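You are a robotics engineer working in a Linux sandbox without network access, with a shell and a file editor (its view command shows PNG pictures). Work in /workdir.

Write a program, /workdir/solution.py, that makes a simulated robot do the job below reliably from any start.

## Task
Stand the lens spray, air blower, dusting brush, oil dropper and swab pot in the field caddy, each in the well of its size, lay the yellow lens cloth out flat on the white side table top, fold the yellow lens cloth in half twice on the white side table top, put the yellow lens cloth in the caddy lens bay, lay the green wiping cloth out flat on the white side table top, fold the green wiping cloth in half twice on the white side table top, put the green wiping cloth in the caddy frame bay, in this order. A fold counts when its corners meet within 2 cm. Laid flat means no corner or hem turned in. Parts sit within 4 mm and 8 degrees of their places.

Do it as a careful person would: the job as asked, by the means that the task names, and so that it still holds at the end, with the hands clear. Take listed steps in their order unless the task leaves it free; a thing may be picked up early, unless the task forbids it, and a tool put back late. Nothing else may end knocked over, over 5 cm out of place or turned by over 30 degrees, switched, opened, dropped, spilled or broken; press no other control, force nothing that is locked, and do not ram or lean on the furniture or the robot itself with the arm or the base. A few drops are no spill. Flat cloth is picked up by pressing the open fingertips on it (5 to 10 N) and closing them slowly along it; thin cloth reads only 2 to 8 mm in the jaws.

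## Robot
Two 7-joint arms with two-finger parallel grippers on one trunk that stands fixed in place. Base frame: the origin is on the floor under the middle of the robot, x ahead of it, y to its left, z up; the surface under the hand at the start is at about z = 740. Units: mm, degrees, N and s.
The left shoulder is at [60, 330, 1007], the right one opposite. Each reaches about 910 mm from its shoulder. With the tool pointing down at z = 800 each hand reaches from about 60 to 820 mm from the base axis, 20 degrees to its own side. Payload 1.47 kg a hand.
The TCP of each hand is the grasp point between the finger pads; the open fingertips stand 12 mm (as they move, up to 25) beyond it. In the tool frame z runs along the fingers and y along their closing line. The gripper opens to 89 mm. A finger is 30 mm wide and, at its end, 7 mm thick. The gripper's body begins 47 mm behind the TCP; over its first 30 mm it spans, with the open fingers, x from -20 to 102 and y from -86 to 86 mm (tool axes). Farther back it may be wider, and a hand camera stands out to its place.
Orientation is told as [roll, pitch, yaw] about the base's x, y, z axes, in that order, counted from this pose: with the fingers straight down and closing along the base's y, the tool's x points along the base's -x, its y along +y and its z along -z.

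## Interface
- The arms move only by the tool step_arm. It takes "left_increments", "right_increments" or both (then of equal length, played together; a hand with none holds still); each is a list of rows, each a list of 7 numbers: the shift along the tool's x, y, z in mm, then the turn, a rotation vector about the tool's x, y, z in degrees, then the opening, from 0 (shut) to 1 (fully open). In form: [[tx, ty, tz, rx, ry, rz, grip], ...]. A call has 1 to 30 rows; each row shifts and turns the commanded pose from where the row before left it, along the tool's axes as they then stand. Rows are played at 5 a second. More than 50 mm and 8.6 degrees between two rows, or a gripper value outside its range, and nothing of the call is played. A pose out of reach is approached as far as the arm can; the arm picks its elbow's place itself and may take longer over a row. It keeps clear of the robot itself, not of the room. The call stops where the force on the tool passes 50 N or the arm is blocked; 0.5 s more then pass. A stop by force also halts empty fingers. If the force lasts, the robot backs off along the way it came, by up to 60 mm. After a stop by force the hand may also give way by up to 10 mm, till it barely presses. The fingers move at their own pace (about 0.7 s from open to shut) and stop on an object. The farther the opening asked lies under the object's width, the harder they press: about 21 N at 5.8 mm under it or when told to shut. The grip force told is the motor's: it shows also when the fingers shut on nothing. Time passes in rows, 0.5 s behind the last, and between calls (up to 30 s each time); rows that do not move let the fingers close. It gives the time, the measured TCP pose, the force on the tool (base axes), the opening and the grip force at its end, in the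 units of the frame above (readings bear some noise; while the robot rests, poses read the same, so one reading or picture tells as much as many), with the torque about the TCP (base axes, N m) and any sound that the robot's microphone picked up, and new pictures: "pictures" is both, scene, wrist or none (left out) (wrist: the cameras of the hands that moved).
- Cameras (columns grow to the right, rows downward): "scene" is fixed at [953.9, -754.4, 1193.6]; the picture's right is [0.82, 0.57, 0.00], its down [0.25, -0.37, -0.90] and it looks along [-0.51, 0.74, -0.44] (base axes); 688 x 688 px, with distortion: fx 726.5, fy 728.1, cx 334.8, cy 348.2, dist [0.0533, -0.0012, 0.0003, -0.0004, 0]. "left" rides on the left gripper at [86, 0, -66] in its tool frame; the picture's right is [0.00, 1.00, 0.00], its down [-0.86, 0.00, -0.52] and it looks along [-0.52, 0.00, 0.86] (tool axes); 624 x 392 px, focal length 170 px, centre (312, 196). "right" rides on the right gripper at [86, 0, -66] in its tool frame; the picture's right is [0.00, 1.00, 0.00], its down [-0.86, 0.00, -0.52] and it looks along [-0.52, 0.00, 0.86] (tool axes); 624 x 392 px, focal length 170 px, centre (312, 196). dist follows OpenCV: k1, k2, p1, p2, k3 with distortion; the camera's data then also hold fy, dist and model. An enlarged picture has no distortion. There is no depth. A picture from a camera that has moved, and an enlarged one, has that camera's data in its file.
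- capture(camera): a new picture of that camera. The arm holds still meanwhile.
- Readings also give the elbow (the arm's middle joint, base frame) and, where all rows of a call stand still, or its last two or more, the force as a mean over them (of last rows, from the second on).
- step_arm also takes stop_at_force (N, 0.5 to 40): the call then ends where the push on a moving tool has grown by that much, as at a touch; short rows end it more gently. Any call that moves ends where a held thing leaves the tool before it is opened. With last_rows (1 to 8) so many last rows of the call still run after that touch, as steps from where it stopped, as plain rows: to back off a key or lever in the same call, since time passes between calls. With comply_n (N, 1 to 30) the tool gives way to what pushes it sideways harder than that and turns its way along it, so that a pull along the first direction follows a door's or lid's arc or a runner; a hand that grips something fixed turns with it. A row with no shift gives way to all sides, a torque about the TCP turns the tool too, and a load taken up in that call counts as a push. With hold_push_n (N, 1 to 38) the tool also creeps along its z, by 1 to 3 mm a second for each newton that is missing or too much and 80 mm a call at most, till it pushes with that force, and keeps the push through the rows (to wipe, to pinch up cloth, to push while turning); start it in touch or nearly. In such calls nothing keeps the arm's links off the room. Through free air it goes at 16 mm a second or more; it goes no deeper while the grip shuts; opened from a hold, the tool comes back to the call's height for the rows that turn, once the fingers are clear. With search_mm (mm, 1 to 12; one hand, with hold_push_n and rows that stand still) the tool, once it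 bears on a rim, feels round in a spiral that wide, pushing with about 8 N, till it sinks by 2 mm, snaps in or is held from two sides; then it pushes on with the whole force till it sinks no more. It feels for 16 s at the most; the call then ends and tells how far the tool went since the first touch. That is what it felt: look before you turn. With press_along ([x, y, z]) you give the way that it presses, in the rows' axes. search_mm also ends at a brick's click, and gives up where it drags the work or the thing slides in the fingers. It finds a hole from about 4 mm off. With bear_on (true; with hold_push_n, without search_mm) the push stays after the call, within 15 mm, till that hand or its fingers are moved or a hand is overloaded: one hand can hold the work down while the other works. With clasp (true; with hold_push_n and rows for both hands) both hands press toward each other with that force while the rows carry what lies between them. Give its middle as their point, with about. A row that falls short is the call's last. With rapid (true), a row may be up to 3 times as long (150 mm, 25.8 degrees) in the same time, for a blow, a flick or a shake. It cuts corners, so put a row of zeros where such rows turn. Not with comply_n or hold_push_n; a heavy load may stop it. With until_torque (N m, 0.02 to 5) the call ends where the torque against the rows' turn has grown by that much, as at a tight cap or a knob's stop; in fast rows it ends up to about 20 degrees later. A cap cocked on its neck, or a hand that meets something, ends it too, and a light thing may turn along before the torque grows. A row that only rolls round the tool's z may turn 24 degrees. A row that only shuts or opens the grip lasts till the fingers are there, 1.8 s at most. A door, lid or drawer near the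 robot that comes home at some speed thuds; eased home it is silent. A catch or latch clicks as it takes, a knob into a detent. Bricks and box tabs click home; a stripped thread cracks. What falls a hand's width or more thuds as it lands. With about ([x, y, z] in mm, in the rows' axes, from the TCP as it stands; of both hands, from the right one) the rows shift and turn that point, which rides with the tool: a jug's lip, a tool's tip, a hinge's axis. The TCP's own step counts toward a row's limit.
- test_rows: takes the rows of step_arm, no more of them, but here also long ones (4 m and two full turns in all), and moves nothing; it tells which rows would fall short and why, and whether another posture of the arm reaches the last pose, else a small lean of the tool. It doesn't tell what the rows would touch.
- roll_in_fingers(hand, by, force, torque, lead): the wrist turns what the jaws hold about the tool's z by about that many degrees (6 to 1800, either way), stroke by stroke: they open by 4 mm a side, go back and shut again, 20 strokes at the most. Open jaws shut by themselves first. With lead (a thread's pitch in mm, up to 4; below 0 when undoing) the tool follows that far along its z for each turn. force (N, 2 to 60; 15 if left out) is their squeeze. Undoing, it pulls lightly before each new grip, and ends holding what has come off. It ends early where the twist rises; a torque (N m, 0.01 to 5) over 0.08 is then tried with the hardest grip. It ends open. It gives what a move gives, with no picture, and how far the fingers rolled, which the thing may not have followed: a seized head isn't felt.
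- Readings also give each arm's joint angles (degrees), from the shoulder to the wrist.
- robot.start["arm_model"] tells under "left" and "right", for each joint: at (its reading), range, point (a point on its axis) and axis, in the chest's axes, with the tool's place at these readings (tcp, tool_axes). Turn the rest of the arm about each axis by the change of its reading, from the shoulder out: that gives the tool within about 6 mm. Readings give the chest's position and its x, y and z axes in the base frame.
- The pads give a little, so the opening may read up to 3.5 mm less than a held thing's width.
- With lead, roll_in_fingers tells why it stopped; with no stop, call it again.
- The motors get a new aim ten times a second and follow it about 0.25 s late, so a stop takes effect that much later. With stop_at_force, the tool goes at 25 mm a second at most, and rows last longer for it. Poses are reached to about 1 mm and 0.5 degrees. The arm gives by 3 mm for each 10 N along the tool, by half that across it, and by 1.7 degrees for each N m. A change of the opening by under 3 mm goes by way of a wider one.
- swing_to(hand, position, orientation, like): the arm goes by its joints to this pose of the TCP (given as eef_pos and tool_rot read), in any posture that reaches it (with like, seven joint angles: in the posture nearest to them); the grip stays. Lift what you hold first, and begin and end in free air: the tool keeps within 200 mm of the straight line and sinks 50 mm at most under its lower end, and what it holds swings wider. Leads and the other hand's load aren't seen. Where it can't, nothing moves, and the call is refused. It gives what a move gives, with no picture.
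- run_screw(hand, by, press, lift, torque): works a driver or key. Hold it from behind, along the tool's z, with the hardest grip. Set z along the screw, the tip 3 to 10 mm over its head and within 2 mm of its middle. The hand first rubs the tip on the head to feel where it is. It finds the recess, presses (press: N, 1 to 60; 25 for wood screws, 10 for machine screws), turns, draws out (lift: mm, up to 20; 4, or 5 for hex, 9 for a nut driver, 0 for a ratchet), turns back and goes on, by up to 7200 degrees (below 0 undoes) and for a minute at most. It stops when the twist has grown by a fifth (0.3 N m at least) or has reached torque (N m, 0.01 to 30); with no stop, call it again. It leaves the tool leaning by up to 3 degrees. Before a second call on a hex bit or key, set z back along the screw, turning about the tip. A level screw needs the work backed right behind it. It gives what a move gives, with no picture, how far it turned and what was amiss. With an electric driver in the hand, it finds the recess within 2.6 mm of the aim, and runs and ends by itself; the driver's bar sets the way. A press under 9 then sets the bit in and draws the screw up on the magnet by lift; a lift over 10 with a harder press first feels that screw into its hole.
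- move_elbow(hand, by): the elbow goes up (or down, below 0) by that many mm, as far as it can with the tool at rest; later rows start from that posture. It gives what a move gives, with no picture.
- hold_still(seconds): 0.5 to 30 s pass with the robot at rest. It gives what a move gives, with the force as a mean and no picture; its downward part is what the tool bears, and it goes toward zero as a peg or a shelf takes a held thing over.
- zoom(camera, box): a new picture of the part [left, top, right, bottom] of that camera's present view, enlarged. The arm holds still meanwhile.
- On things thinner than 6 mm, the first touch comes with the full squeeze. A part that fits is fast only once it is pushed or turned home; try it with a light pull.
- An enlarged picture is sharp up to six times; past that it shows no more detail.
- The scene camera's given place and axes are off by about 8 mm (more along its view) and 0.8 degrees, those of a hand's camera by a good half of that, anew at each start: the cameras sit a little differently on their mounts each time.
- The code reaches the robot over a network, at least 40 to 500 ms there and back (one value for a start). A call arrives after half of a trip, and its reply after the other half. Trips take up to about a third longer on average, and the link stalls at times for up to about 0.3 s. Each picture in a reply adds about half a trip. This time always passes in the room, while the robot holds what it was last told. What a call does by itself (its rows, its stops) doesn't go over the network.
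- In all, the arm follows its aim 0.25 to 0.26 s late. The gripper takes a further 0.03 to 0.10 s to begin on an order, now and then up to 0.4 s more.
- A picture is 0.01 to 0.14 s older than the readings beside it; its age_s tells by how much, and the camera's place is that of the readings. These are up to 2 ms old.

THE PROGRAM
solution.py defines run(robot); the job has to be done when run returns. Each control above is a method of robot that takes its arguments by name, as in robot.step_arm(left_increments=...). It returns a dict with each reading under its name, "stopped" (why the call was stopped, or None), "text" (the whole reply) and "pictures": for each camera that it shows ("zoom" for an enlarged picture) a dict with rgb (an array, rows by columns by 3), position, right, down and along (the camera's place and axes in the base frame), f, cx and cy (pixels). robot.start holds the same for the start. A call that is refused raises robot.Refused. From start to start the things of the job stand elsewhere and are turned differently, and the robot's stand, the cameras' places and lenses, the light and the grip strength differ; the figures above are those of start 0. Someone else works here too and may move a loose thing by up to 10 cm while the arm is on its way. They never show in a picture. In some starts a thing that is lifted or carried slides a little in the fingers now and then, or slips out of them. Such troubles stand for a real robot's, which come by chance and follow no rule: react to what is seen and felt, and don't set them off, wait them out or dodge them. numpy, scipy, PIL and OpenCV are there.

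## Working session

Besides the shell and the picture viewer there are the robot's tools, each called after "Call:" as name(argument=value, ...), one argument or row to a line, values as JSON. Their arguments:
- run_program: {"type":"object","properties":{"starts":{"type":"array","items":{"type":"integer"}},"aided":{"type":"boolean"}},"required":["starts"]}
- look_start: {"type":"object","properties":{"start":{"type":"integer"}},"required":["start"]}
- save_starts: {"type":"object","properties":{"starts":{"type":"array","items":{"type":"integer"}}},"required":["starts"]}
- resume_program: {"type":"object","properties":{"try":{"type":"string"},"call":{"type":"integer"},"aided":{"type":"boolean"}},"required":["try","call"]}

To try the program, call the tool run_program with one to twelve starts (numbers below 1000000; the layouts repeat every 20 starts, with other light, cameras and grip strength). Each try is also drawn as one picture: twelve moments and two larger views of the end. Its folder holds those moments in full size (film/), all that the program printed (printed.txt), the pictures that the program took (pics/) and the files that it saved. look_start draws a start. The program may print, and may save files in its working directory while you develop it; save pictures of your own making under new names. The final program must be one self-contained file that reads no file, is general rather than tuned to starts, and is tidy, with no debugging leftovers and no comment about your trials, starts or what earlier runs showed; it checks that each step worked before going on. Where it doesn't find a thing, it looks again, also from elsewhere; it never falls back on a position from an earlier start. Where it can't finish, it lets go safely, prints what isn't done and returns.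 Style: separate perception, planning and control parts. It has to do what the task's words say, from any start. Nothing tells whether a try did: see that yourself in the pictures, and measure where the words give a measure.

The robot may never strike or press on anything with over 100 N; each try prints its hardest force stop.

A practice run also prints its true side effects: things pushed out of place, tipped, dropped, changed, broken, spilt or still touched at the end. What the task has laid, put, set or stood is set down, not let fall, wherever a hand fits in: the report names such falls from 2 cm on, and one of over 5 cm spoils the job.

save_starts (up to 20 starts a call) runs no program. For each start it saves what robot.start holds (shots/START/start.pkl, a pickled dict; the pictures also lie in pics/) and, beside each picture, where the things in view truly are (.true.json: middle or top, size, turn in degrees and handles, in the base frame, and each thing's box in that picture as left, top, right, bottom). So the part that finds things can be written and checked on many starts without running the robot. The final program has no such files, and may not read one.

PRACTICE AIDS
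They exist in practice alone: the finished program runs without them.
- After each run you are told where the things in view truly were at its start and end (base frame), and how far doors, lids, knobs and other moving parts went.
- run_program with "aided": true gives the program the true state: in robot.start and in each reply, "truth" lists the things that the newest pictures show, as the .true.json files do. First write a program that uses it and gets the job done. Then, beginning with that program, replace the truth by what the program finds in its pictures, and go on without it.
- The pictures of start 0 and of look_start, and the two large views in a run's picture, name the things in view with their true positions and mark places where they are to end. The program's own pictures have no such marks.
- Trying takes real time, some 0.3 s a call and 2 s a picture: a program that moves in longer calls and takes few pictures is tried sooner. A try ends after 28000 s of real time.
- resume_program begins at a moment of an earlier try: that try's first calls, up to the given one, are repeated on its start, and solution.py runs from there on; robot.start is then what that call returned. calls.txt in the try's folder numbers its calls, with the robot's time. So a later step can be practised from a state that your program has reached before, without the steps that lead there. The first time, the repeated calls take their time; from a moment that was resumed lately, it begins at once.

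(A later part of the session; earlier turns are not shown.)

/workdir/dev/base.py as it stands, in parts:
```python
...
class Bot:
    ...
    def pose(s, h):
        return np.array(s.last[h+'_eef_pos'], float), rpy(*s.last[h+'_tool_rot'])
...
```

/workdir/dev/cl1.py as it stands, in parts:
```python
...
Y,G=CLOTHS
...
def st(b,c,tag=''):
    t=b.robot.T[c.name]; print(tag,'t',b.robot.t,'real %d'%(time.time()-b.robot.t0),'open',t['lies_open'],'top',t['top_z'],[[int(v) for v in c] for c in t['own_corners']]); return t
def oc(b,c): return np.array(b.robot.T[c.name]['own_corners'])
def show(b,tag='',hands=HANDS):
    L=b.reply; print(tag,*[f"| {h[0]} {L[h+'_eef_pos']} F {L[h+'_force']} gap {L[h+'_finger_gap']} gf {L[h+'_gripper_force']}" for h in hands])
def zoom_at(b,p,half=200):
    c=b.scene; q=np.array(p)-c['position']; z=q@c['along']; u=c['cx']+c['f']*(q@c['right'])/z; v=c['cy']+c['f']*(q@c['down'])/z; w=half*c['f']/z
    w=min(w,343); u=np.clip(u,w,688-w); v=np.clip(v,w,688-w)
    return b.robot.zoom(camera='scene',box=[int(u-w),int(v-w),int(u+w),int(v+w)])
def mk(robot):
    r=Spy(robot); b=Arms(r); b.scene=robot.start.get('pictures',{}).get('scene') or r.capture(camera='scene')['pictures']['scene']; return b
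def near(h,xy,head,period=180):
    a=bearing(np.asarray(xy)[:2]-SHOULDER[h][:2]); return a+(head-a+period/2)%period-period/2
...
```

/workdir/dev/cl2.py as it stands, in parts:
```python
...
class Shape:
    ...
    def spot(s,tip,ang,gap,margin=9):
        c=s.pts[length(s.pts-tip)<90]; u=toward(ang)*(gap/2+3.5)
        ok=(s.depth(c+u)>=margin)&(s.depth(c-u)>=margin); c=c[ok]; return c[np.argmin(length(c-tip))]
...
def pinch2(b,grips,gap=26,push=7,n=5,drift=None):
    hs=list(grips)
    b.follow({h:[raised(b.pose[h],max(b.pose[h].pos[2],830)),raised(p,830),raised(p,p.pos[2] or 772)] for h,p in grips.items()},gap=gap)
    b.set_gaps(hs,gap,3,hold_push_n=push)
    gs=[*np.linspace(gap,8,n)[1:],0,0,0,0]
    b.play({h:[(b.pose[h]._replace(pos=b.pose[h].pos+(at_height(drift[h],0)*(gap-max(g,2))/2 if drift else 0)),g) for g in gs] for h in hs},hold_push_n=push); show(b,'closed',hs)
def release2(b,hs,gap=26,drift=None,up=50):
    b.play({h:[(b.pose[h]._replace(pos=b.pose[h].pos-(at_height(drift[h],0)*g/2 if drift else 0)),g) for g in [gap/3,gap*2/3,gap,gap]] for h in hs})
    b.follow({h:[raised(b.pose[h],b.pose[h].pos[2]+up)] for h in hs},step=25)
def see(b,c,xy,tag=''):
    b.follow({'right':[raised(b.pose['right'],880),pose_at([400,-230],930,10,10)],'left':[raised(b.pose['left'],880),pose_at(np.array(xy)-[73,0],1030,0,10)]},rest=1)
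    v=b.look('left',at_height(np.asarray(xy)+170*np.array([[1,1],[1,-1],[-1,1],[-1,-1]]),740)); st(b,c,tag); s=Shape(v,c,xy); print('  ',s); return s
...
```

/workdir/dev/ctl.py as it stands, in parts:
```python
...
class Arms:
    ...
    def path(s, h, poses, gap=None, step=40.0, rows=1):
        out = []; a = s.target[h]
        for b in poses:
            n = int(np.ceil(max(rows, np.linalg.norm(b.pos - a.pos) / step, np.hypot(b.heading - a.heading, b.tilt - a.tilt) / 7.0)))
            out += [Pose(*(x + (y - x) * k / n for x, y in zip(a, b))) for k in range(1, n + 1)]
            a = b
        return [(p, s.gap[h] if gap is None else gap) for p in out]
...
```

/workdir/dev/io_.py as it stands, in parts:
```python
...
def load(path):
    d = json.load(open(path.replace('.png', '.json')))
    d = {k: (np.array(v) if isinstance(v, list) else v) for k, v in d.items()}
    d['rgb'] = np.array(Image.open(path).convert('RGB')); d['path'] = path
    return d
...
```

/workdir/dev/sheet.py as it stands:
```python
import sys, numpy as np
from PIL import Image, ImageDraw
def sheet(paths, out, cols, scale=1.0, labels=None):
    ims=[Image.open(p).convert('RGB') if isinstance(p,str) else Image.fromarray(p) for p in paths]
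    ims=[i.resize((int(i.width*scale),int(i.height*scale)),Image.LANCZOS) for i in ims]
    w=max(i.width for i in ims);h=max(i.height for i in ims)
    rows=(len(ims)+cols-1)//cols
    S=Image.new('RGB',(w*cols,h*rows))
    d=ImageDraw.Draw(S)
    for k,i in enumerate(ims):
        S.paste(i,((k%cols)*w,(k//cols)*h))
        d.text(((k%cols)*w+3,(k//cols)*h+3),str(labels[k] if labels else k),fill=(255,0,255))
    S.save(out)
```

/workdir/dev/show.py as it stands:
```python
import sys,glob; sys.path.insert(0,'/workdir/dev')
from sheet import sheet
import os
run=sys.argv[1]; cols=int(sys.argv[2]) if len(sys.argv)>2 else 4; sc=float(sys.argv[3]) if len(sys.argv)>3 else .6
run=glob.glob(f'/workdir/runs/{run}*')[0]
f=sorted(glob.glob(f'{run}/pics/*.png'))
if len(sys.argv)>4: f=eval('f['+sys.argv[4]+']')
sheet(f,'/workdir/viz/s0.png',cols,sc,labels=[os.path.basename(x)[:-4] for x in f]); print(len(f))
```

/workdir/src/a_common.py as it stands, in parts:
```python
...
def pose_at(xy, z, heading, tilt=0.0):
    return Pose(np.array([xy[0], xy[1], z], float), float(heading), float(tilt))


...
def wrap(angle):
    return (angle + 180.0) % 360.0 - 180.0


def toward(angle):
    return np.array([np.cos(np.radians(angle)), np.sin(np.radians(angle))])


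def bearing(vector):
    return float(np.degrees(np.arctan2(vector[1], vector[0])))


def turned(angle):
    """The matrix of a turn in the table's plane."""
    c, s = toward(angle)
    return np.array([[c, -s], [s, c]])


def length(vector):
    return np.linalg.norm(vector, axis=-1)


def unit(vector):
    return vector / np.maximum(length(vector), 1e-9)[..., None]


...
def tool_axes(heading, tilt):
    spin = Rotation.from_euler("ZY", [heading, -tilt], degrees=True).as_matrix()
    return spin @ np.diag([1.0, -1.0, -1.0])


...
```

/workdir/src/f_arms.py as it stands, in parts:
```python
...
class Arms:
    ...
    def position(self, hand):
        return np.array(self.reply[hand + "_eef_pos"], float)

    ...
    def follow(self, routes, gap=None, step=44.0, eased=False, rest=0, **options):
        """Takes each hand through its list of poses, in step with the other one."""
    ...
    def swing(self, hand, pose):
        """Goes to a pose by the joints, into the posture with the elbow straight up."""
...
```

View /workdir/viz/s0.png

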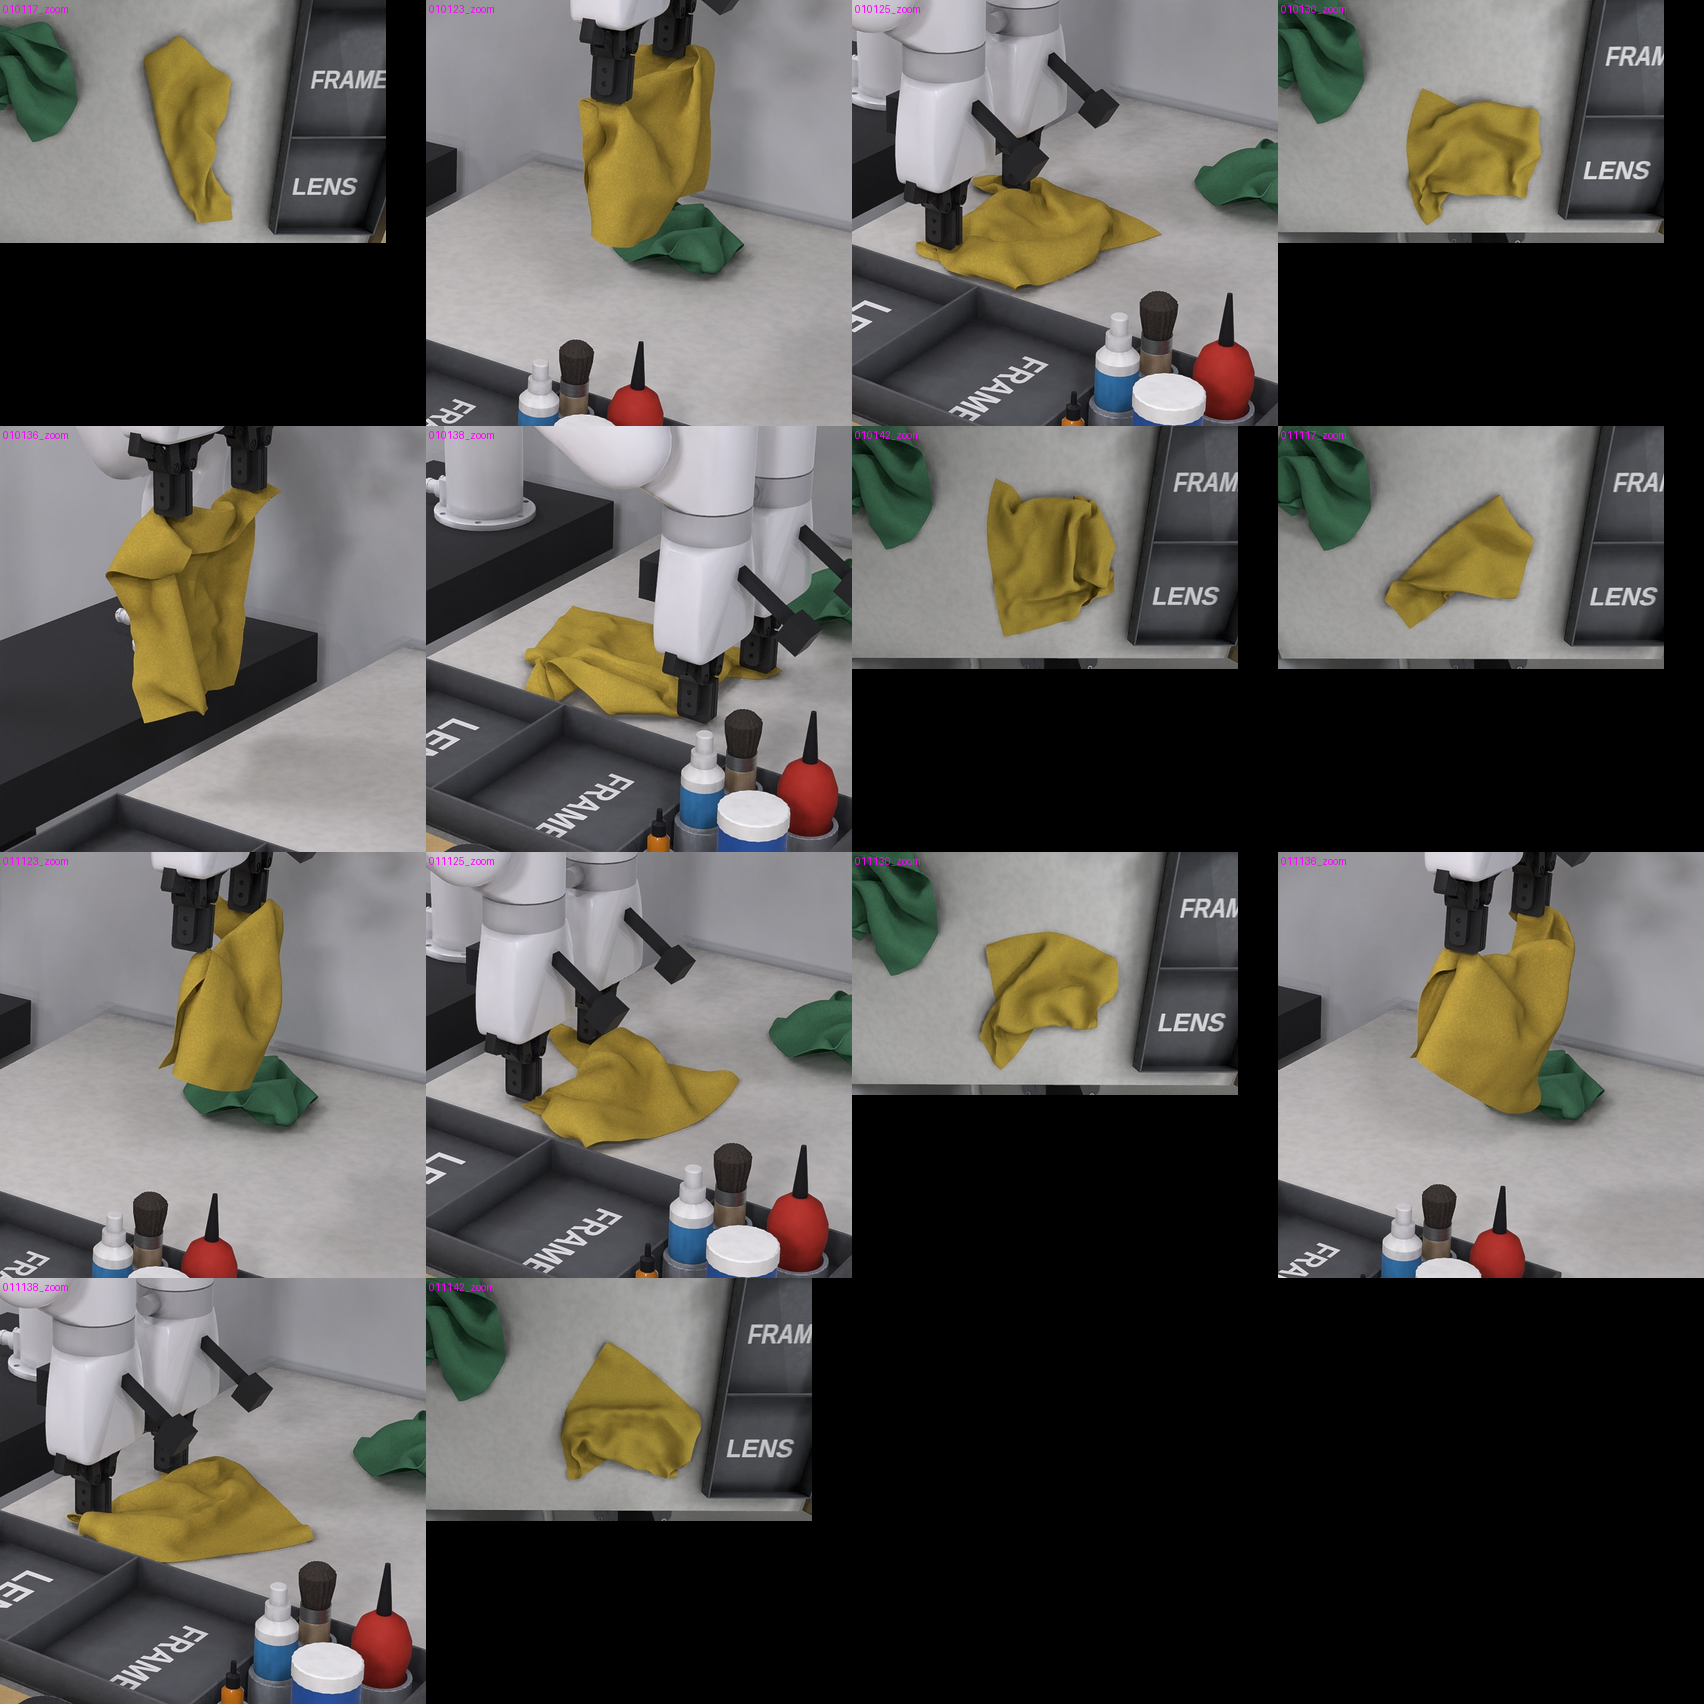

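```bash
cd /workdir; python3 - <<'EOF'
import json,glob
for s in range(20):
    for f in glob.glob(f'shots/{s}/pics/*.true.json'):
        t=[x for x in json.load(open(f))['things'] if x['name'].startswith('white side')]
        if t: print(s,t[0]['top'][:2],end='; '); break
EOF
cat >> dev/cl2.py <<'EOF'

def reach(h,p):
    z=tool_axes(p.heading,p.tilt)[:,2]; v=p.pos-247*z-SHOULDER[h]; a=v@z
    return 640-np.hypot(a,length(v-a*z)-76)
def lay3(b,c,s,A,B,mid_y,x_near,x_far,gap=26,margin=9,zoom=True,width=None,L=240):
    """A for left, B for right; stretches"""
    ang=bearing(A-B); P={'left':s.spot(A,ang,gap,margin),'right':s.spot(B,ang,gap,margin)}
    H=wrap(ang-90); drift={'left':-toward(ang),'right':toward(ang)}
    pinch2(b,{h:pose_at(P[h],0,H) for h in HANDS},gap=gap,drift=drift)
    P={h:b.pose[h].pos[:2] for h in HANDS}
    turn=wrap(90-bearing(P['left']-P['right'])); mid=(P['left']+P['right'])/2; side=np.sign((turned(turn)@(s.mid-mid))[0])
    print('pair',P,'turn',turn,'side',side,'w',length(P['left']-P['right']))
    xe=x_near if side>0 else x_far; x0=xe+side*(L+55); w=length(P['left']-P['right'])
    def at(c,z,t,w,tilt=0): return {h:pose_at(np.array(c)+turned(t)@unit(P[h]-mid)*w/2,z,H+t,tilt) for h in HANDS}
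    T=25 if side>0 else 0
    keys=[at(mid+(s.mid-mid)*.5,880,turn*.2,w),at(mid+(np.array([x0,mid_y])-mid)*.7,780+L,turn*.7,w,T/2),at([x0,mid_y],800+L,turn,w,T)]
    b.follow({h:[k[h] for k in keys] for h in HANDS},eased=True,rest=2); st(b,c,'hang'); show(b,'hang')
    k=at([x0,mid_y],800+L,turn,330,T)
    b.follow({h:[k[h]] for h in HANDS},step=3,stop_at_force=2.0); show(b,'taut'); w=length(b.position('left')-b.position('right')); print('w',w)
    b.robot.hold_still(seconds=.5); st(b,c,'taut')
    if zoom: zoom_at(b,[x0,mid_y,900],200)
    w-=6
    keys=[at([x0-side*10,mid_y],755+L,turn,w,T),at([xe+side*50,mid_y],785,turn,w),at([xe,mid_y],770,turn,w)]
    b.follow({h:[k[h] for k in keys] for h in HANDS},eased=True); show(b,'down')
    if zoom: zoom_at(b,[450,mid_y,780],200)
    release2(b,HANDS,gap,{'left':np.array([0,-1.]),'right':np.array([0,1.])})
def true_pairs(b,c,s):
    C=oc(b,c)[:,:2]; V=s.poly; hit={}
    for i,p in enumerate(C):
        d=length(V-p); j=d.argmin()
        if d[j]<16: hit[i]=V[j]
    return hit,[(hit[i],hit[(i+1)%4]) for i in range(4) if i in hit and (i+1)%4 in hit]
def assign(A,B):
    opts=[]
    for l,r in ((A,B),(B,A)):
        m=min(reach('left',pose_at(l,772,0)),reach('right',pose_at(r,772,0)),30); t=abs(wrap(90-bearing(l-r)))
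        opts.append((m-t,l,r))
    return max(opts,key=lambda o:o[0])[1:]
EOF
cat > solution.py <<'EOF'
import sys; sys.path.insert(0,'/workdir/dev')
from cl2 import *
def run(robot):
    b = mk(robot); h='left'
    b.swing(h,pose_at([430,250],1000,0,0))
    b.go('right',pose_at([400,-250],950,20,10),gap=24)
    pinch2(b,{h:pose_at([480,226],0,45)},gap=26)
    b.go(h,pose_at([472,200],900,45),pose_at([640,60],1130,0,15),eased=True); st(b,Y,'hang')
    b.go(h,pose_at([620,60],1060,0,15),pose_at([340,60],775,0,0),eased=True); 
    release2(b,[h]); s=see(b,Y,[470,60],'kite')
    A=s.poly[np.argmin(s.poly[:,0])]; P=s.poly[np.argmin(s.poly[:,1]-.35*s.poly[:,0])]
    lay3(b,Y,s,A,P,76,330,560,gap=28,margin=11)
    for k in range(3):
        s=see(b,Y,[440,76],'laid')
        if b.robot.T[Y.name]['lies_open']>.93: break
        hit,pairs=true_pairs(b,Y,s); print(hit)
        if not pairs: break
        A,B=assign(*max(pairs,key=lambda p:length(p[0]-p[1])))
        lay3(b,Y,s,A,B,76,330,560)
EOF
```

```text
0 [610.0, 98.0]; 1 [660.0, 98.0]; 2 [660.0, 98.0]; 3 [660.0, 98.0]; 4 [560.0, 198.0]; 5 [560.0, 98.0]; 6 [560.0, 148.0]; 7 [610.0, 99.0]; 8 [510.0, 99.0]; 9 [560.0, 98.0]; 10 [510.0, 148.0]; 11 [560.0, 98.0]; 12 [560.0, 98.0]; 13 [560.0, 148.0]; 14 [610.0, 148.0]; 15 [510.0, 148.0]; 16 [610.0, 148.0]; 17 [560.0, 98.0]; 18 [610.0, 99.0]; 19 [560.0, 99.0]; 
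```

Call:
resume_program(
  try="004_start5",
  call=80,
  aided=true,
)

```text
start 5: the program ran to its end; ended at 217 s after 51 calls; force stops 0; side effects: none; picture: runs/012_start5/film.png
truly, at the start (base frame, mm): dusting brush middle [407.0, 149.0, 785.0], turned 146.0 degrees; lens spray middle [452.0, 12.0, 790.0], turned 65.0 degrees; oil dropper middle [306.0, -47.0, 772.0], turned -72.0 degrees; air blower middle [540.0, 40.0, 799.0], turned -49.0 degrees; swab pot middle [361.0, 44.0, 780.0], turned 62.0 degrees; yellow lens cloth middle [417.0, 313.0, 755.0], its own corners [[340.0, 347.0, 741.0], [391.0, 320.0, 741.0], [497.0, 216.0, 741.0], [355.0, 313.0, 760.0]], 27% lying open; white side table top top [560.0, 98.0, 740.0], turned -90.0 degrees; caddy lens bay top [394.0, -177.0, 744.0], turned -90.0 degrees; green wiping cloth middle [565.0, 322.0, 757.0], its own corners [[598.0, 371.0, 741.0], [621.0, 303.0, 742.0], [605.0, 305.0, 780.0], [471.0, 347.0, 741.0]], 26% lying open; caddy frame bay top [559.0, -177.0, 744.0], turned -90.0 degrees; field caddy middle [538.0, -177.0, 757.0], turned -90.0 degrees; stub aerial middle [495.0, -349.0, 795.0], turned -90.0 degrees; stub aerial middle [495.0, -393.0, 795.0], turned -90.0 degrees; green key cap middle [333.0, -365.0, 775.0], turned -90.0 degrees; round cell middle [435.0, -415.0, 781.0], turned -90.0 degrees; round cell middle [383.0, -415.0, 781.0], turned -90.0 degrees
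truly, at the end (base frame, mm): dusting brush middle [665.0, -118.0, 789.0], turned 101.0 degrees; lens spray middle [665.0, -178.0, 793.0], turned 35.0 degrees; oil dropper middle [665.0, -237.0, 776.0], turned -111.0 degrees; air blower middle [729.0, -134.0, 803.0], turned -90.0 degrees; swab pot middle [729.0, -220.0, 784.0], turned 22.0 degrees; yellow lens cloth middle [451.0, 78.0, 742.0], its own corners [[575.0, -44.0, 741.0], [325.0, -43.0, 741.0], [327.0, 205.0, 745.0], [575.0, 198.0, 741.0]], 97% lying open; white side table top top [560.0, 98.0, 740.0], turned -90.0 degrees; caddy lens bay top [394.0, -177.0, 744.0], turned -90.0 degrees; green wiping cloth middle [565.0, 322.0, 757.0], its own corners [[598.0, 371.0, 741.0], [621.0, 303.0, 742.0], [605.0, 305.0, 780.0], [471.0, 347.0, 741.0]], 26% lying open; caddy frame bay top [559.0, -177.0, 744.0], turned -90.0 degrees; stub aerial middle [495.0, -349.0, 795.0], turned -90.0 degrees; green key cap middle [333.0, -365.0, 775.0], turned -90.0 degrees; stub aerial middle [495.0, -393.0, 795.0], turned -90.0 degrees; round cell middle [383.0, -415.0, 781.0], turned -90.0 degrees; round cell middle [435.0, -415.0, 781.0], turned -90.0 degrees; field caddy middle [538.0, -177.0, 757.0], turned -90.0 degrees
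truly, parts that move: bench scale tare button slides from 0 (shut) to 2 (open) mm: -0 at the start, -0 to -0 on the way, -0 at the end
7 gf 28.4 | r [507.8, -35.5, 766.1] F [1.5, -0.1, 7.2] gap 1.3 gf 27.7
pair {'left': array([333.5, -27.1]), 'right': array([507.8, -35.5])} turn -87.24089234137972 side 1.0 w 174.50229224855474
hang t 183.0 real 290 open 0.14 top 1038.0 [[653, -9, 801], [638, -31, 997], [670, 177, 989], [690, 222, 871]]
hang | l [625.0, 163.7, 1036.8] F [-0.5, 0.1, 0.2] gap 1.7 gf 28.0 | r [624.0, -11.4, 1034.3] F [-0.4, 0.1, 0.0] gap 1.1 gf 27.3
   stop: stopped in row 5 (left hand): the force on the tool changed by as much as was asked; the commanded pose now lies on the 
taut | l [624.7, 172.2, 1037.6] F [-0.1, -1.2, 0.1] gap 1.7 gf 28.0 | r [624.0, -20.5, 1036.0] F [0.5, 2.3, -0.2] gap 1.1 gf 27.9
w 192.70791369323678
taut t 185.7 real 307 open 0.13 top 1038.0 [[665, -21, 815], [647, -42, 998], [668, 181, 989], [676, 218, 867]]
down | l [332.7, 170.1, 767.6] F [1.0, -1.6, 0.8] gap 1.7 gf 27.7 | r [331.7, -18.0, 769.3] F [0.3, 0.9, -0.1] gap 1.1 gf 28.3
laid t 194.9 real 355 open 0.85 top 770.0 [[575, -21, 742], [327, -40, 741], [353, 197, 752], [524, 224, 741]]
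   area 52247 box [240. 250.] hull [[331, -39], [326, 7], [345, 183], [352, 191], [518, 218], [551, 106], [570, -21], [394, -45]]
{0: array([570., -21.]), 1: array([331., -39.]), 2: array([352., 191.]), 3: array([518., 218.])}
closed | l [520.3, 183.4, 765.8] F [0.6, 1.4, 7.6] gap 1.1 gf 19.9 | r [556.5, 13.3, 766.1] F [-0.2, -1.5, 7.3] gap 1.9 gf 28.4
pair {'left': array([520.3, 183.4]), 'right': array([556.5,  13.3])} turn -12.014220893789172 side -1.0 w 173.9093154491731
hang t 205.2 real 408 open 0.17 top 1021.0 [[277, -17, 998], [230, -63, 818], [256, 170, 777], [276, 183, 998]]
hang | l [266.4, 162.1, 1037.7] F [0.3, -0.6, 1.1] gap 1.1 gf 19.3 | r [262.9, -11.5, 1035.8] F [0.7, 1.0, -1.0] gap 1.9 gf 27.6
   stop: stopped in row 4 (left hand): the force on the tool changed by as much as was asked; the commanded pose now lies on the 
taut | l [265.9, 167.6, 1039.0] F [0.5, -1.9, -0.3] gap 1.1 gf 19.3 | r [263.4, -16.4, 1037.5] F [0.6, 2.0, -0.8] gap 1.9 gf 27.6
w 184.02309637651464
taut t 207.7 real 423 open 0.16 top 1023.0 [[277, -22, 1000], [233, -68, 819], [258, 166, 778], [277, 187, 998]]
down | l [559.7, 166.0, 768.9] F [0.2, 0.2, 0.5] gap 1.1 gf 19.2 | r [560.7, -12.9, 770.2] F [0.4, -0.1, 1.0] gap 1.9 gf 27.8
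laid t 216.8 real 474 open 0.97 top 750.0 [[575, -44, 741], [325, -43, 741], [327, 205, 745], [575, 198, 741]]
   area 59311 box [247. 247.] hull [[330, -41], [330, 199], [570, 191], [570, -43]]
```

```bash
cd /workdir; python3 dev/show.py 012 4 0.55 '1:'
```

```text
10
```

View /workdir/viz/s0.png

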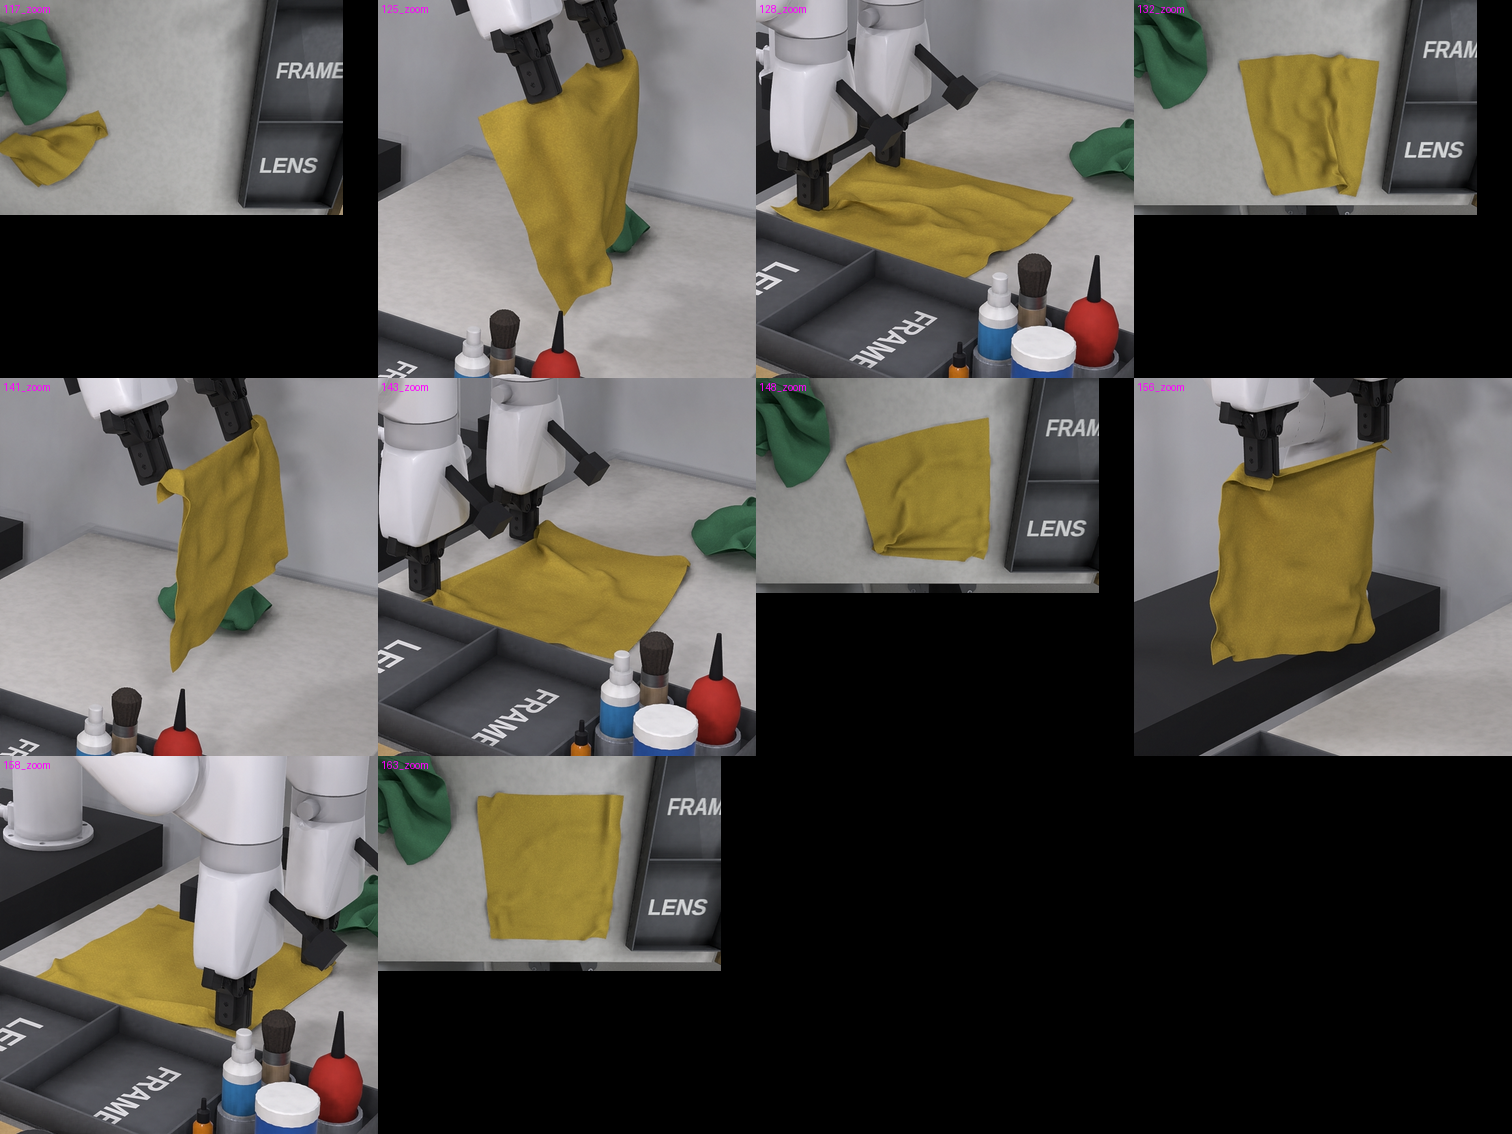

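```bash
cd /workdir; cut -c1-200 runs/012_start5/printed.txt | head -30; tail -12 runs/012_start5/calls.txt | cut -c1-150
```

```text
   > taken
closed | l [480.4, 225.9, 765.8] F [-0.3, 0.5, 6.7] gap 0.1 gf 16.8
hang t 137.4 real 51 open 0.28 top 779.0 [[343, 354, 741], [391, 320, 741], [498, 200, 741], [354, 318, 760]]
kite t 146.3 real 72 open 0.28 top 779.0 [[343, 354, 741], [391, 320, 741], [498, 200, 741], [354, 318, 760]]
   area 12514 box [101. 182.] hull [[351, 339], [451, 339], [494, 195], [451, 185], [370, 278]]
closed | l [384.2, 316.1, 768.1] F [-0.9, 1.3, 7.5] gap 2.0 gf 20.9 | r [457.6, 220.2, 766.8] F [0.4, -2.0, 7.4] gap 1.8 gf 24.7
pair {'left': array([384.2, 316.1]), 'right': array([457.6, 220.2])} turn -37.429742529516034 side 1.0 w 120.76576501641519
hang t 158.8 real 155 open 0.18 top 1030.0 [[596, 138, 841], [659, 32, 768], [581, -19, 992], [616, 134, 1003]]
hang | l [624.9, 134.4, 1035.3] F [0.7, -1.1, -0.6] gap 2.0 gf 21.4 | r [624.6, 18.0, 1034.1] F [1.2, 0.5, 0.7] gap 1.8 gf 24.3
   stop: stopped in row 9 (left hand): the force on the tool changed by as much as was asked; the commanded pose now lies on the 
taut | l [625.1, 152.9, 1037.4] F [0.2, -1.0, 0.3] gap 2.0 gf 21.2 | r [624.9, -1.9, 1035.2] F [-0.2, 1.1, -0.1] gap 1.8 gf 24.8
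w 154.81576147149877
taut t 162.2 real 175 open 0.18 top 1032.0 [[598, 178, 843], [661, 24, 770], [581, -39, 994], [616, 153, 1005]]
down | l [329.5, 150.2, 770.2] F [0.1, 0.3, 0.4] gap 2.0 gf 21.7 | r [330.9, 1.2, 770.9] F [-0.5, -0.2, 0.9] gap 1.8 gf 24.4
laid t 170.7 real 224 open 0.85 top 761.0 [[545, 194, 743], [545, -48, 741], [294, -29, 749], [300, 157, 741]]
   area 52212 box [236. 255.] hull [[295, -30], [303, 151], [428, 177], [541, 187], [550, 17], [540, -47], [335, -39]]
{0: array([541., 187.]), 1: array([540., -47.]), 2: array([295., -30.]), 3: array([303., 151.])}
closed | l [333.5, -27.1, 765.9] F [-2.4, 0.3, 5.7] gap 1.7 gf 28.4 | r [507.8, -35.5, 766.1] F [1.5, -0.1, 7.2] gap 1.3 gf 27.7
pair {'left': array([333.5, -27.1]), 'right': array([507.8, -35.5])} turn -87.24089234137972 side 1.0 w 174.50229224855474
hang t 183.0 real 290 open 0.14 top 1038.0 [[653, -9, 801], [638, -31, 997], [670, 177, 989], [690, 222, 871]]
hang | l [625.0, 163.7, 1036.8] F [-0.5, 0.1, 0.2] gap 1.7 gf 28.0 | r [624.0, -11.4, 1034.3] F [-0.4, 0.1, 0.0] gap 1.1 gf 27.3
   stop: stopped in row 5 (left hand): the force on the tool changed by as much as was asked; the commanded pose now lies on the 
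taut | l [624.7, 172.2, 1037.6] F [-0.1, -1.2, 0.1] gap 1.7 gf 28.0 | r [624.0, -20.5, 1036.0] F [0.5, 2.3, -0.2] gap 1.1 gf 27.9
w 192.70791369323678
taut t 185.7 real 307 open 0.13 top 1038.0 [[665, -21, 815], [647, -42, 998], [668, 181, 989], [676, 218, 867]]
down | l [332.7, 170.1, 767.6] F [1.0, -1.6, 0.8] gap 1.7 gf 27.7 | r [331.7, -18.0, 769.3] F [0.3, 0.9, -0.1] gap 1.1 gf 28.3
laid t 194.9 real 355 open 0.85 top 770.0 [[575, -21, 742], [327, -40, 741], [353, 197, 752], [524, 224, 741]]
   area 52247 box [240. 250.] hull [[331, -39], [326, 7], [345, 183], [352, 191], [518, 218], [551, 106], [570, -21], [394, -45]]
{0: array([570., -21.]), 1: array([331., -39.]), 2: array([352., 191.]), 3: array([518., 218.])}
closed | l [520.3, 183.4, 765.8] F [0.6, 1.4, 7.6] gap 1.1 gf 19.9 | r [556.5, 13.3, 766.1] F [-0.2, -1.5, 7.3] gap 1.9 gf 28.4
120 198.9 s step_arm
121 201.1 s step_arm
122 205.2 s step_arm
123 206.6 s step_arm
124 207.7 s hold_still
125 207.8 s zoom
126 211.4 s step_arm
127 211.5 s zoom
128 212.9 s step_arm
129 214.1 s step_arm
130 216.8 s step_arm
131 216.9 s zoom
```

```bash
cd /workdir; cat >> dev/cl2.py <<'EOF'

def arc(h0,p0,p1,H,top,t0=0,t1=0,zend=772,n=12):
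    out=[]
    for s in np.linspace(0,1,n+1)[1:]:
        f=(1-np.cos(np.pi*s))/2*.5+s*.5
        z=767+(zend-767)*s+top*np.sin(np.pi*s)
        out.append(pose_at(p0+(p1-p0)*f,z,H,t0+(t1-t0)*s))
    return out
def fold1(b,c,s,short=30,tilt=0,top=85,gap=26,margin=9,zend=774):
    C=s.box[np.argsort(s.box[:,0])]; nearc=C[:2][np.argsort(-C[:2,1])]; far=C[2:][np.argsort(-C[2:,1])]
    ang=bearing(far[0]-far[1]); H=wrap(ang-90); drift={'left':-toward(ang),'right':toward(ang)}
    P={h:s.spot(far[i],ang,gap,margin) for i,h in enumerate(HANDS)}
    pinch2(b,{h:pose_at(P[h],0,H) for h in HANDS},gap=gap,drift=drift)
    span=length(far.mean(0)-nearc.mean(0)); u=toward(H)
    b.follow({h:arc(h,b.pose[h].pos[:2],b.pose[h].pos[:2]-u*(span-margin-short),H,top,0,tilt,zend) for h in HANDS},rest=1); show(b,'over'); st(b,c,'over')
    zoom_at(b,[*nearc[1]+[50,40],770],110)
    release2(b,HANDS,gap,drift); zoom_at(b,[*nearc[1]+[50,40],770],110)
    if tilt: b.follow({h:[pose_at(b.pose[h].pos,860,H,0)] for h in HANDS})
def fold2(b,c,s,short=30,tilt=0,top=85,gap=30,margin=12,across=False,zend=778,h='left',push=7):
    C=s.box[np.argsort(s.box[:,1])]; e0=C[2:].mean(0); e1=C[:2].mean(0); u=unit(e0-e1); H=bearing(u)
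    ang=H if across else H+90
    P=e0-u*(margin+(gap/2+3.5 if across else 0)); Hh=near(h,P,ang-90) if across else H
    pinch2(b,{h:pose_at(P,0,Hh)},gap=gap,push=push)
    b.follow({h:arc(h,P,e1+u*short,Hh,top,0,tilt,zend)},rest=1); show(b,'over',[h]); st(b,c,'over')
    zoom_at(b,[*e1+[0,50],770],110)
    release2(b,[h],gap); zoom_at(b,[*e1+[0,50],770],110)
    if tilt: b.go(h,pose_at(b.pose[h].pos,860,Hh,0))
EOF
cat > solution.py <<'EOF'
import sys; sys.path.insert(0,'/workdir/dev')
from cl2 import *
def run(robot):
    b = mk(robot)
    s=see(b,Y,[440,76],'flat')
    fold1(b,Y,s)
    s=see(b,Y,[400,76],'fold1')
    fold2(b,Y,s)
    s=see(b,Y,[400,40],'fold2')
EOF
```

```text
(no output)
```

Call:
resume_program(
  try="012_start5",
  call=131,
  aided=true,
)

```text
start 5: the program ran to its end; ended at 252 s after 23 calls; force stops 0; side effects: none; picture: runs/013_start5/film.png
truly, at the start (base frame, mm): dusting brush middle [407.0, 149.0, 785.0], turned 146.0 degrees; lens spray middle [452.0, 12.0, 790.0], turned 65.0 degrees; oil dropper middle [306.0, -47.0, 772.0], turned -72.0 degrees; air blower middle [540.0, 40.0, 799.0], turned -49.0 degrees; swab pot middle [361.0, 44.0, 780.0], turned 62.0 degrees; yellow lens cloth middle [417.0, 313.0, 755.0], its own corners [[340.0, 347.0, 741.0], [391.0, 320.0, 741.0], [497.0, 216.0, 741.0], [355.0, 313.0, 760.0]], 27% lying open; white side table top top [560.0, 98.0, 740.0], turned -90.0 degrees; caddy lens bay top [394.0, -177.0, 744.0], turned -90.0 degrees; green wiping cloth middle [565.0, 322.0, 757.0], its own corners [[598.0, 371.0, 741.0], [621.0, 303.0, 742.0], [605.0, 305.0, 780.0], [471.0, 347.0, 741.0]], 26% lying open; caddy frame bay top [559.0, -177.0, 744.0], turned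 -90.0 degrees; field caddy middle [538.0, -177.0, 757.0], turned -90.0 degrees; stub aerial middle [495.0, -349.0, 795.0], turned -90.0 degrees; stub aerial middle [495.0, -393.0, 795.0], turned -90.0 degrees; green key cap middle [333.0, -365.0, 775.0], turned -90.0 degrees; round cell middle [435.0, -415.0, 781.0], turned -90.0 degrees; round cell middle [383.0, -415.0, 781.0], turned -90.0 degrees
truly, at the end (base frame, mm): dusting brush middle [665.0, -118.0, 789.0], turned 101.0 degrees; lens spray middle [665.0, -178.0, 793.0], turned 35.0 degrees; oil dropper middle [665.0, -237.0, 776.0], turned -111.0 degrees; air blower middle [729.0, -134.0, 803.0], turned -90.0 degrees; swab pot middle [729.0, -220.0, 784.0], turned 22.0 degrees; yellow lens cloth middle [356.0, 16.0, 749.0], its own corners [[373.0, -36.0, 745.0], [302.0, -32.0, 741.0], [285.0, 70.0, 741.0], [337.0, -17.0, 765.0]], 24% lying open; white side table top top [560.0, 98.0, 740.0], turned -90.0 degrees; caddy lens bay top [394.0, -177.0, 744.0], turned -90.0 degrees; green wiping cloth middle [565.0, 322.0, 757.0], its own corners [[598.0, 371.0, 741.0], [621.0, 303.0, 742.0], [605.0, 305.0, 780.0], [471.0, 347.0, 741.0]], 26% lying open; caddy frame bay top [559.0, -177.0, 744.0], turned -90.0 degrees; stub aerial middle [495.0, -349.0, 795.0], turned -90.0 degrees; green key cap middle [333.0, -365.0, 775.0], turned -90.0 degrees; stub aerial middle [495.0, -393.0, 795.0], turned -90.0 degrees; round cell middle [383.0, -415.0, 781.0], turned -90.0 degrees; field caddy middle [538.0, -177.0, 757.0], turned -90.0 degrees; round cell middle [435.0, -415.0, 781.0], turned -90.0 degrees
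truly, parts that move: bench scale tare button slides from 0 (shut) to 2 (open) mm: -0 at the start, -0 to -0 on the way, -0 at the end
   > taken
flat t 219.4 real 7 open 0.97 top 750.0 [[575, -44, 741], [325, -43, 741], [327, 205, 745], [575, 198, 741]]
   area 59344 box [247. 248.] hull [[329, -40], [331, 200], [570, 191], [570, -43], [470, -48]]
closed | l [560.2, 158.9, 765.7] F [-1.1, 1.2, 7.8] gap 1.3 gf 26.2 | r [566.2, -5.9, 766.0] F [-0.8, -0.8, 7.3] gap 2.2 gf 28.0
over | l [349.1, 162.7, 771.2] F [0.3, 0.0, 1.4] gap 1.3 gf 26.9 | r [356.9, -4.4, 770.7] F [0.6, 0.2, 0.7] gap 2.2 gf 27.7
over t 229.0 real 54 open 0.43 top 759.0 [[369, -17, 744], [303, -34, 743], [339, 215, 746], [363, 182, 748]]
fold1 t 234.0 real 79 open 0.44 top 759.0 [[369, -29, 747], [302, -34, 742], [339, 215, 745], [366, 194, 746]]
   area 26265 box [253. 111.] hull [[306, -33], [340, 209], [443, 197], [425, 46], [397, -50]]
closed | l [393.4, 191.7, 766.5] F [0.2, -0.4, 7.2] gap 2.2 gf 28.0
over | l [356.3, -14.6, 774.6] F [-0.5, 1.2, 0.9] gap 2.2 gf 28.4
over t 245.1 real 138 open 0.24 top 770.0 [[370, -35, 743], [301, -33, 741], [287, 88, 741], [345, -11, 749]]
fold2 t 251.5 real 166 open 0.24 top 776.0 [[373, -36, 745], [302, -32, 741], [285, 70, 741], [337, -17, 765]]
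   area 13872 box [129. 152.] hull [[321, 98], [424, 45], [397, -51], [336, -50], [306, -33], [274, 42]]
```

```bash
cd /workdir; python3 dev/show.py 013 4 0.6 '1:'
```

```text
8
```

View /workdir/viz/s0.png

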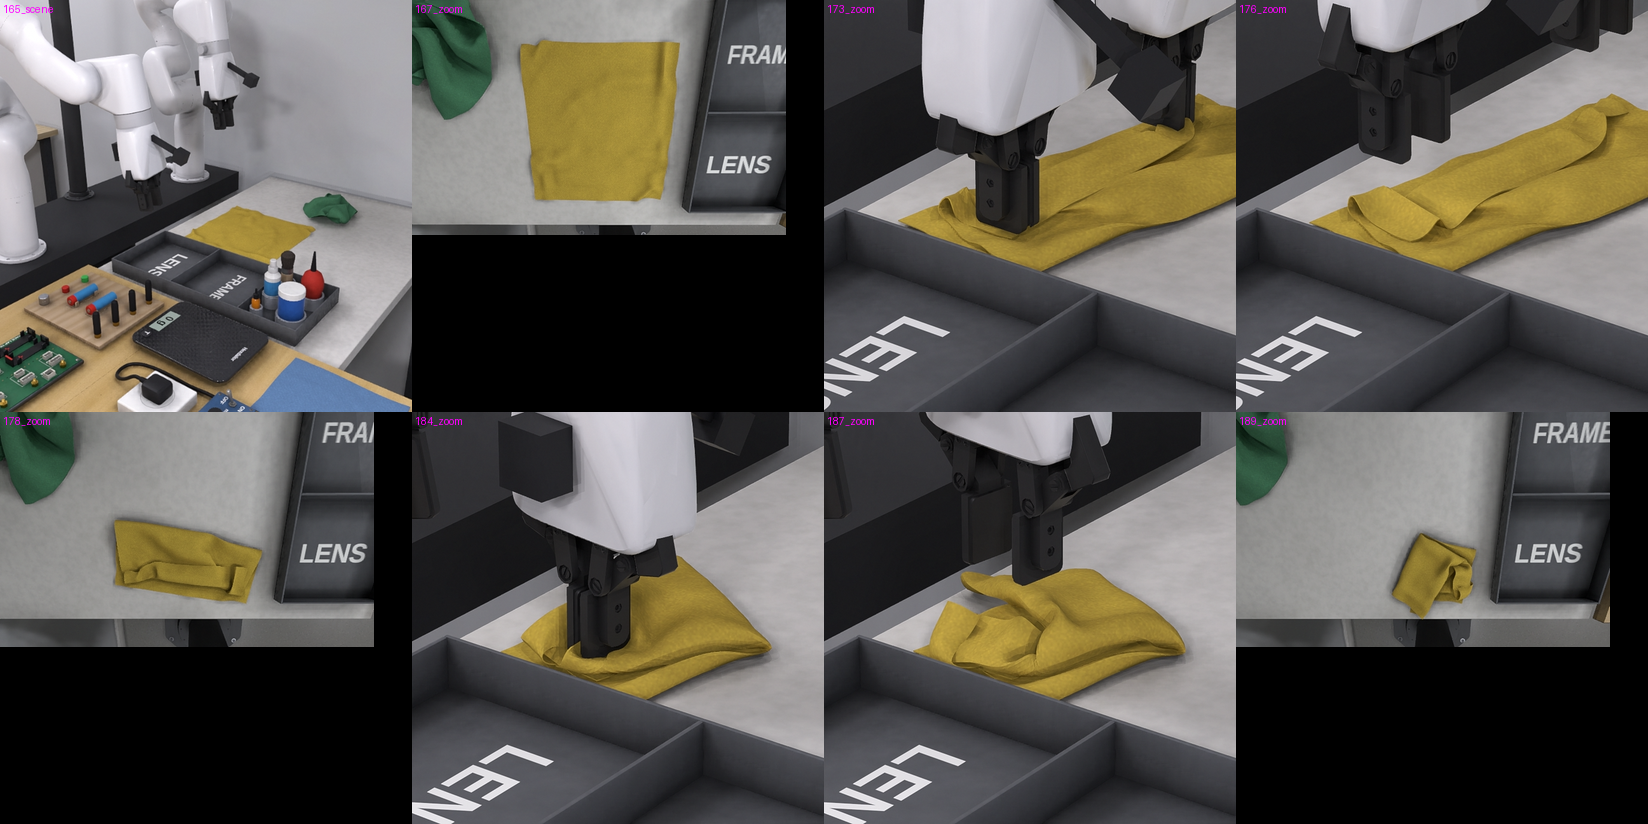

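```bash
cd /workdir; cat >> dev/cl2.py <<'EOF'

def spread(b,c):
    C=oc(b,c)[:,:2]; return [int(length(C[i]-C[j])) for i,j in itertools.combinations(range(4),2)]
def drape1(b,c,s,gap=34,inset=14,xe=500,drag=50,zend=770):
    C=s.box[np.argsort(s.box[:,1])]; l=C[2:].mean(0); r=C[:2].mean(0); u=unit(l-r); H=bearing(u)
    P={'left':l-u*inset,'right':r+u*inset}; HH={'left':H,'right':H}
    pinch2(b,{h:pose_at(P[h],0,HH[h]) for h in HANDS},gap=gap)
    f=toward(H-90); d1=xe-(l+r)[0]/2; d0=d1-110-drag
    def at(d,z): return {h:pose_at(P[h]+f*d,z,HH[h]) for h in HANDS}
    keys=[at(0,850),at(d0*.5,900),at(d0,900)]
    b.follow({h:[k[h] for k in keys] for h in HANDS},eased=True,step=30,rest=2); st(b,c,'hang'); show(b); zoom_at(b,[*(l+r)/2+f*d0,820],170)
    keys=[at(d0+20,868),at(d1-40,785),at(d1,zend)]
    b.follow({h:[k[h] for k in keys] for h in HANDS},eased=True,step=30); zoom_at(b,[*(l+r)/2+f*(d1-50),770],170)
    release2(b,HANDS,20)
def drape2(b,c,s,gap=40,inset=16,tilt=45,push=8,way=-1,h='right',drag=50):
    C=s.box[np.argsort(s.box[:,0])]; e=C[2:].mean(0); u=unit(e-C[:2].mean(0)); H=bearing(u); P=e-u*inset
    if h=='right': b.go('left',pose_at([400,330],1000,0,10))
    pinch2(b,{h:pose_at(P,0,H)},gap=gap,push=push)
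    f=toward(H+90)*way; Q=P-u*40
    b.go(h,pose_at(P-u*10,850,H,tilt*.3),pose_at(Q-f*60,950,H,tilt),pose_at(Q-f*(80+drag),950,H,tilt),eased=True,step=30,rest=2); st(b,c,'hang'); show(b,'',[h]); zoom_at(b,[*Q-f*(80+drag),850],130)
    b.go(h,pose_at(Q-f*(60+drag),900,H,tilt),pose_at(Q+f*40,790,H,tilt),pose_at(Q+f*80,774,H,tilt),eased=True,step=30); zoom_at(b,[*Q+f*20,770],130)
    release2(b,[h],20); zoom_at(b,[*Q+f*20,770],130)
EOF
cat > solution.py <<'EOF'
import sys; sys.path.insert(0,'/workdir/dev')
from cl2 import *
def run(robot):
    b = mk(robot)
    s=see(b,Y,[440,76],'flat')
    drape1(b,Y,s)
    s=see(b,Y,[440,76],'fold1'); print(spread(b,Y))
    drape2(b,Y,s)
    s=see(b,Y,[440,76],'fold2'); print(spread(b,Y))
EOF
```

```text
(no output)
```

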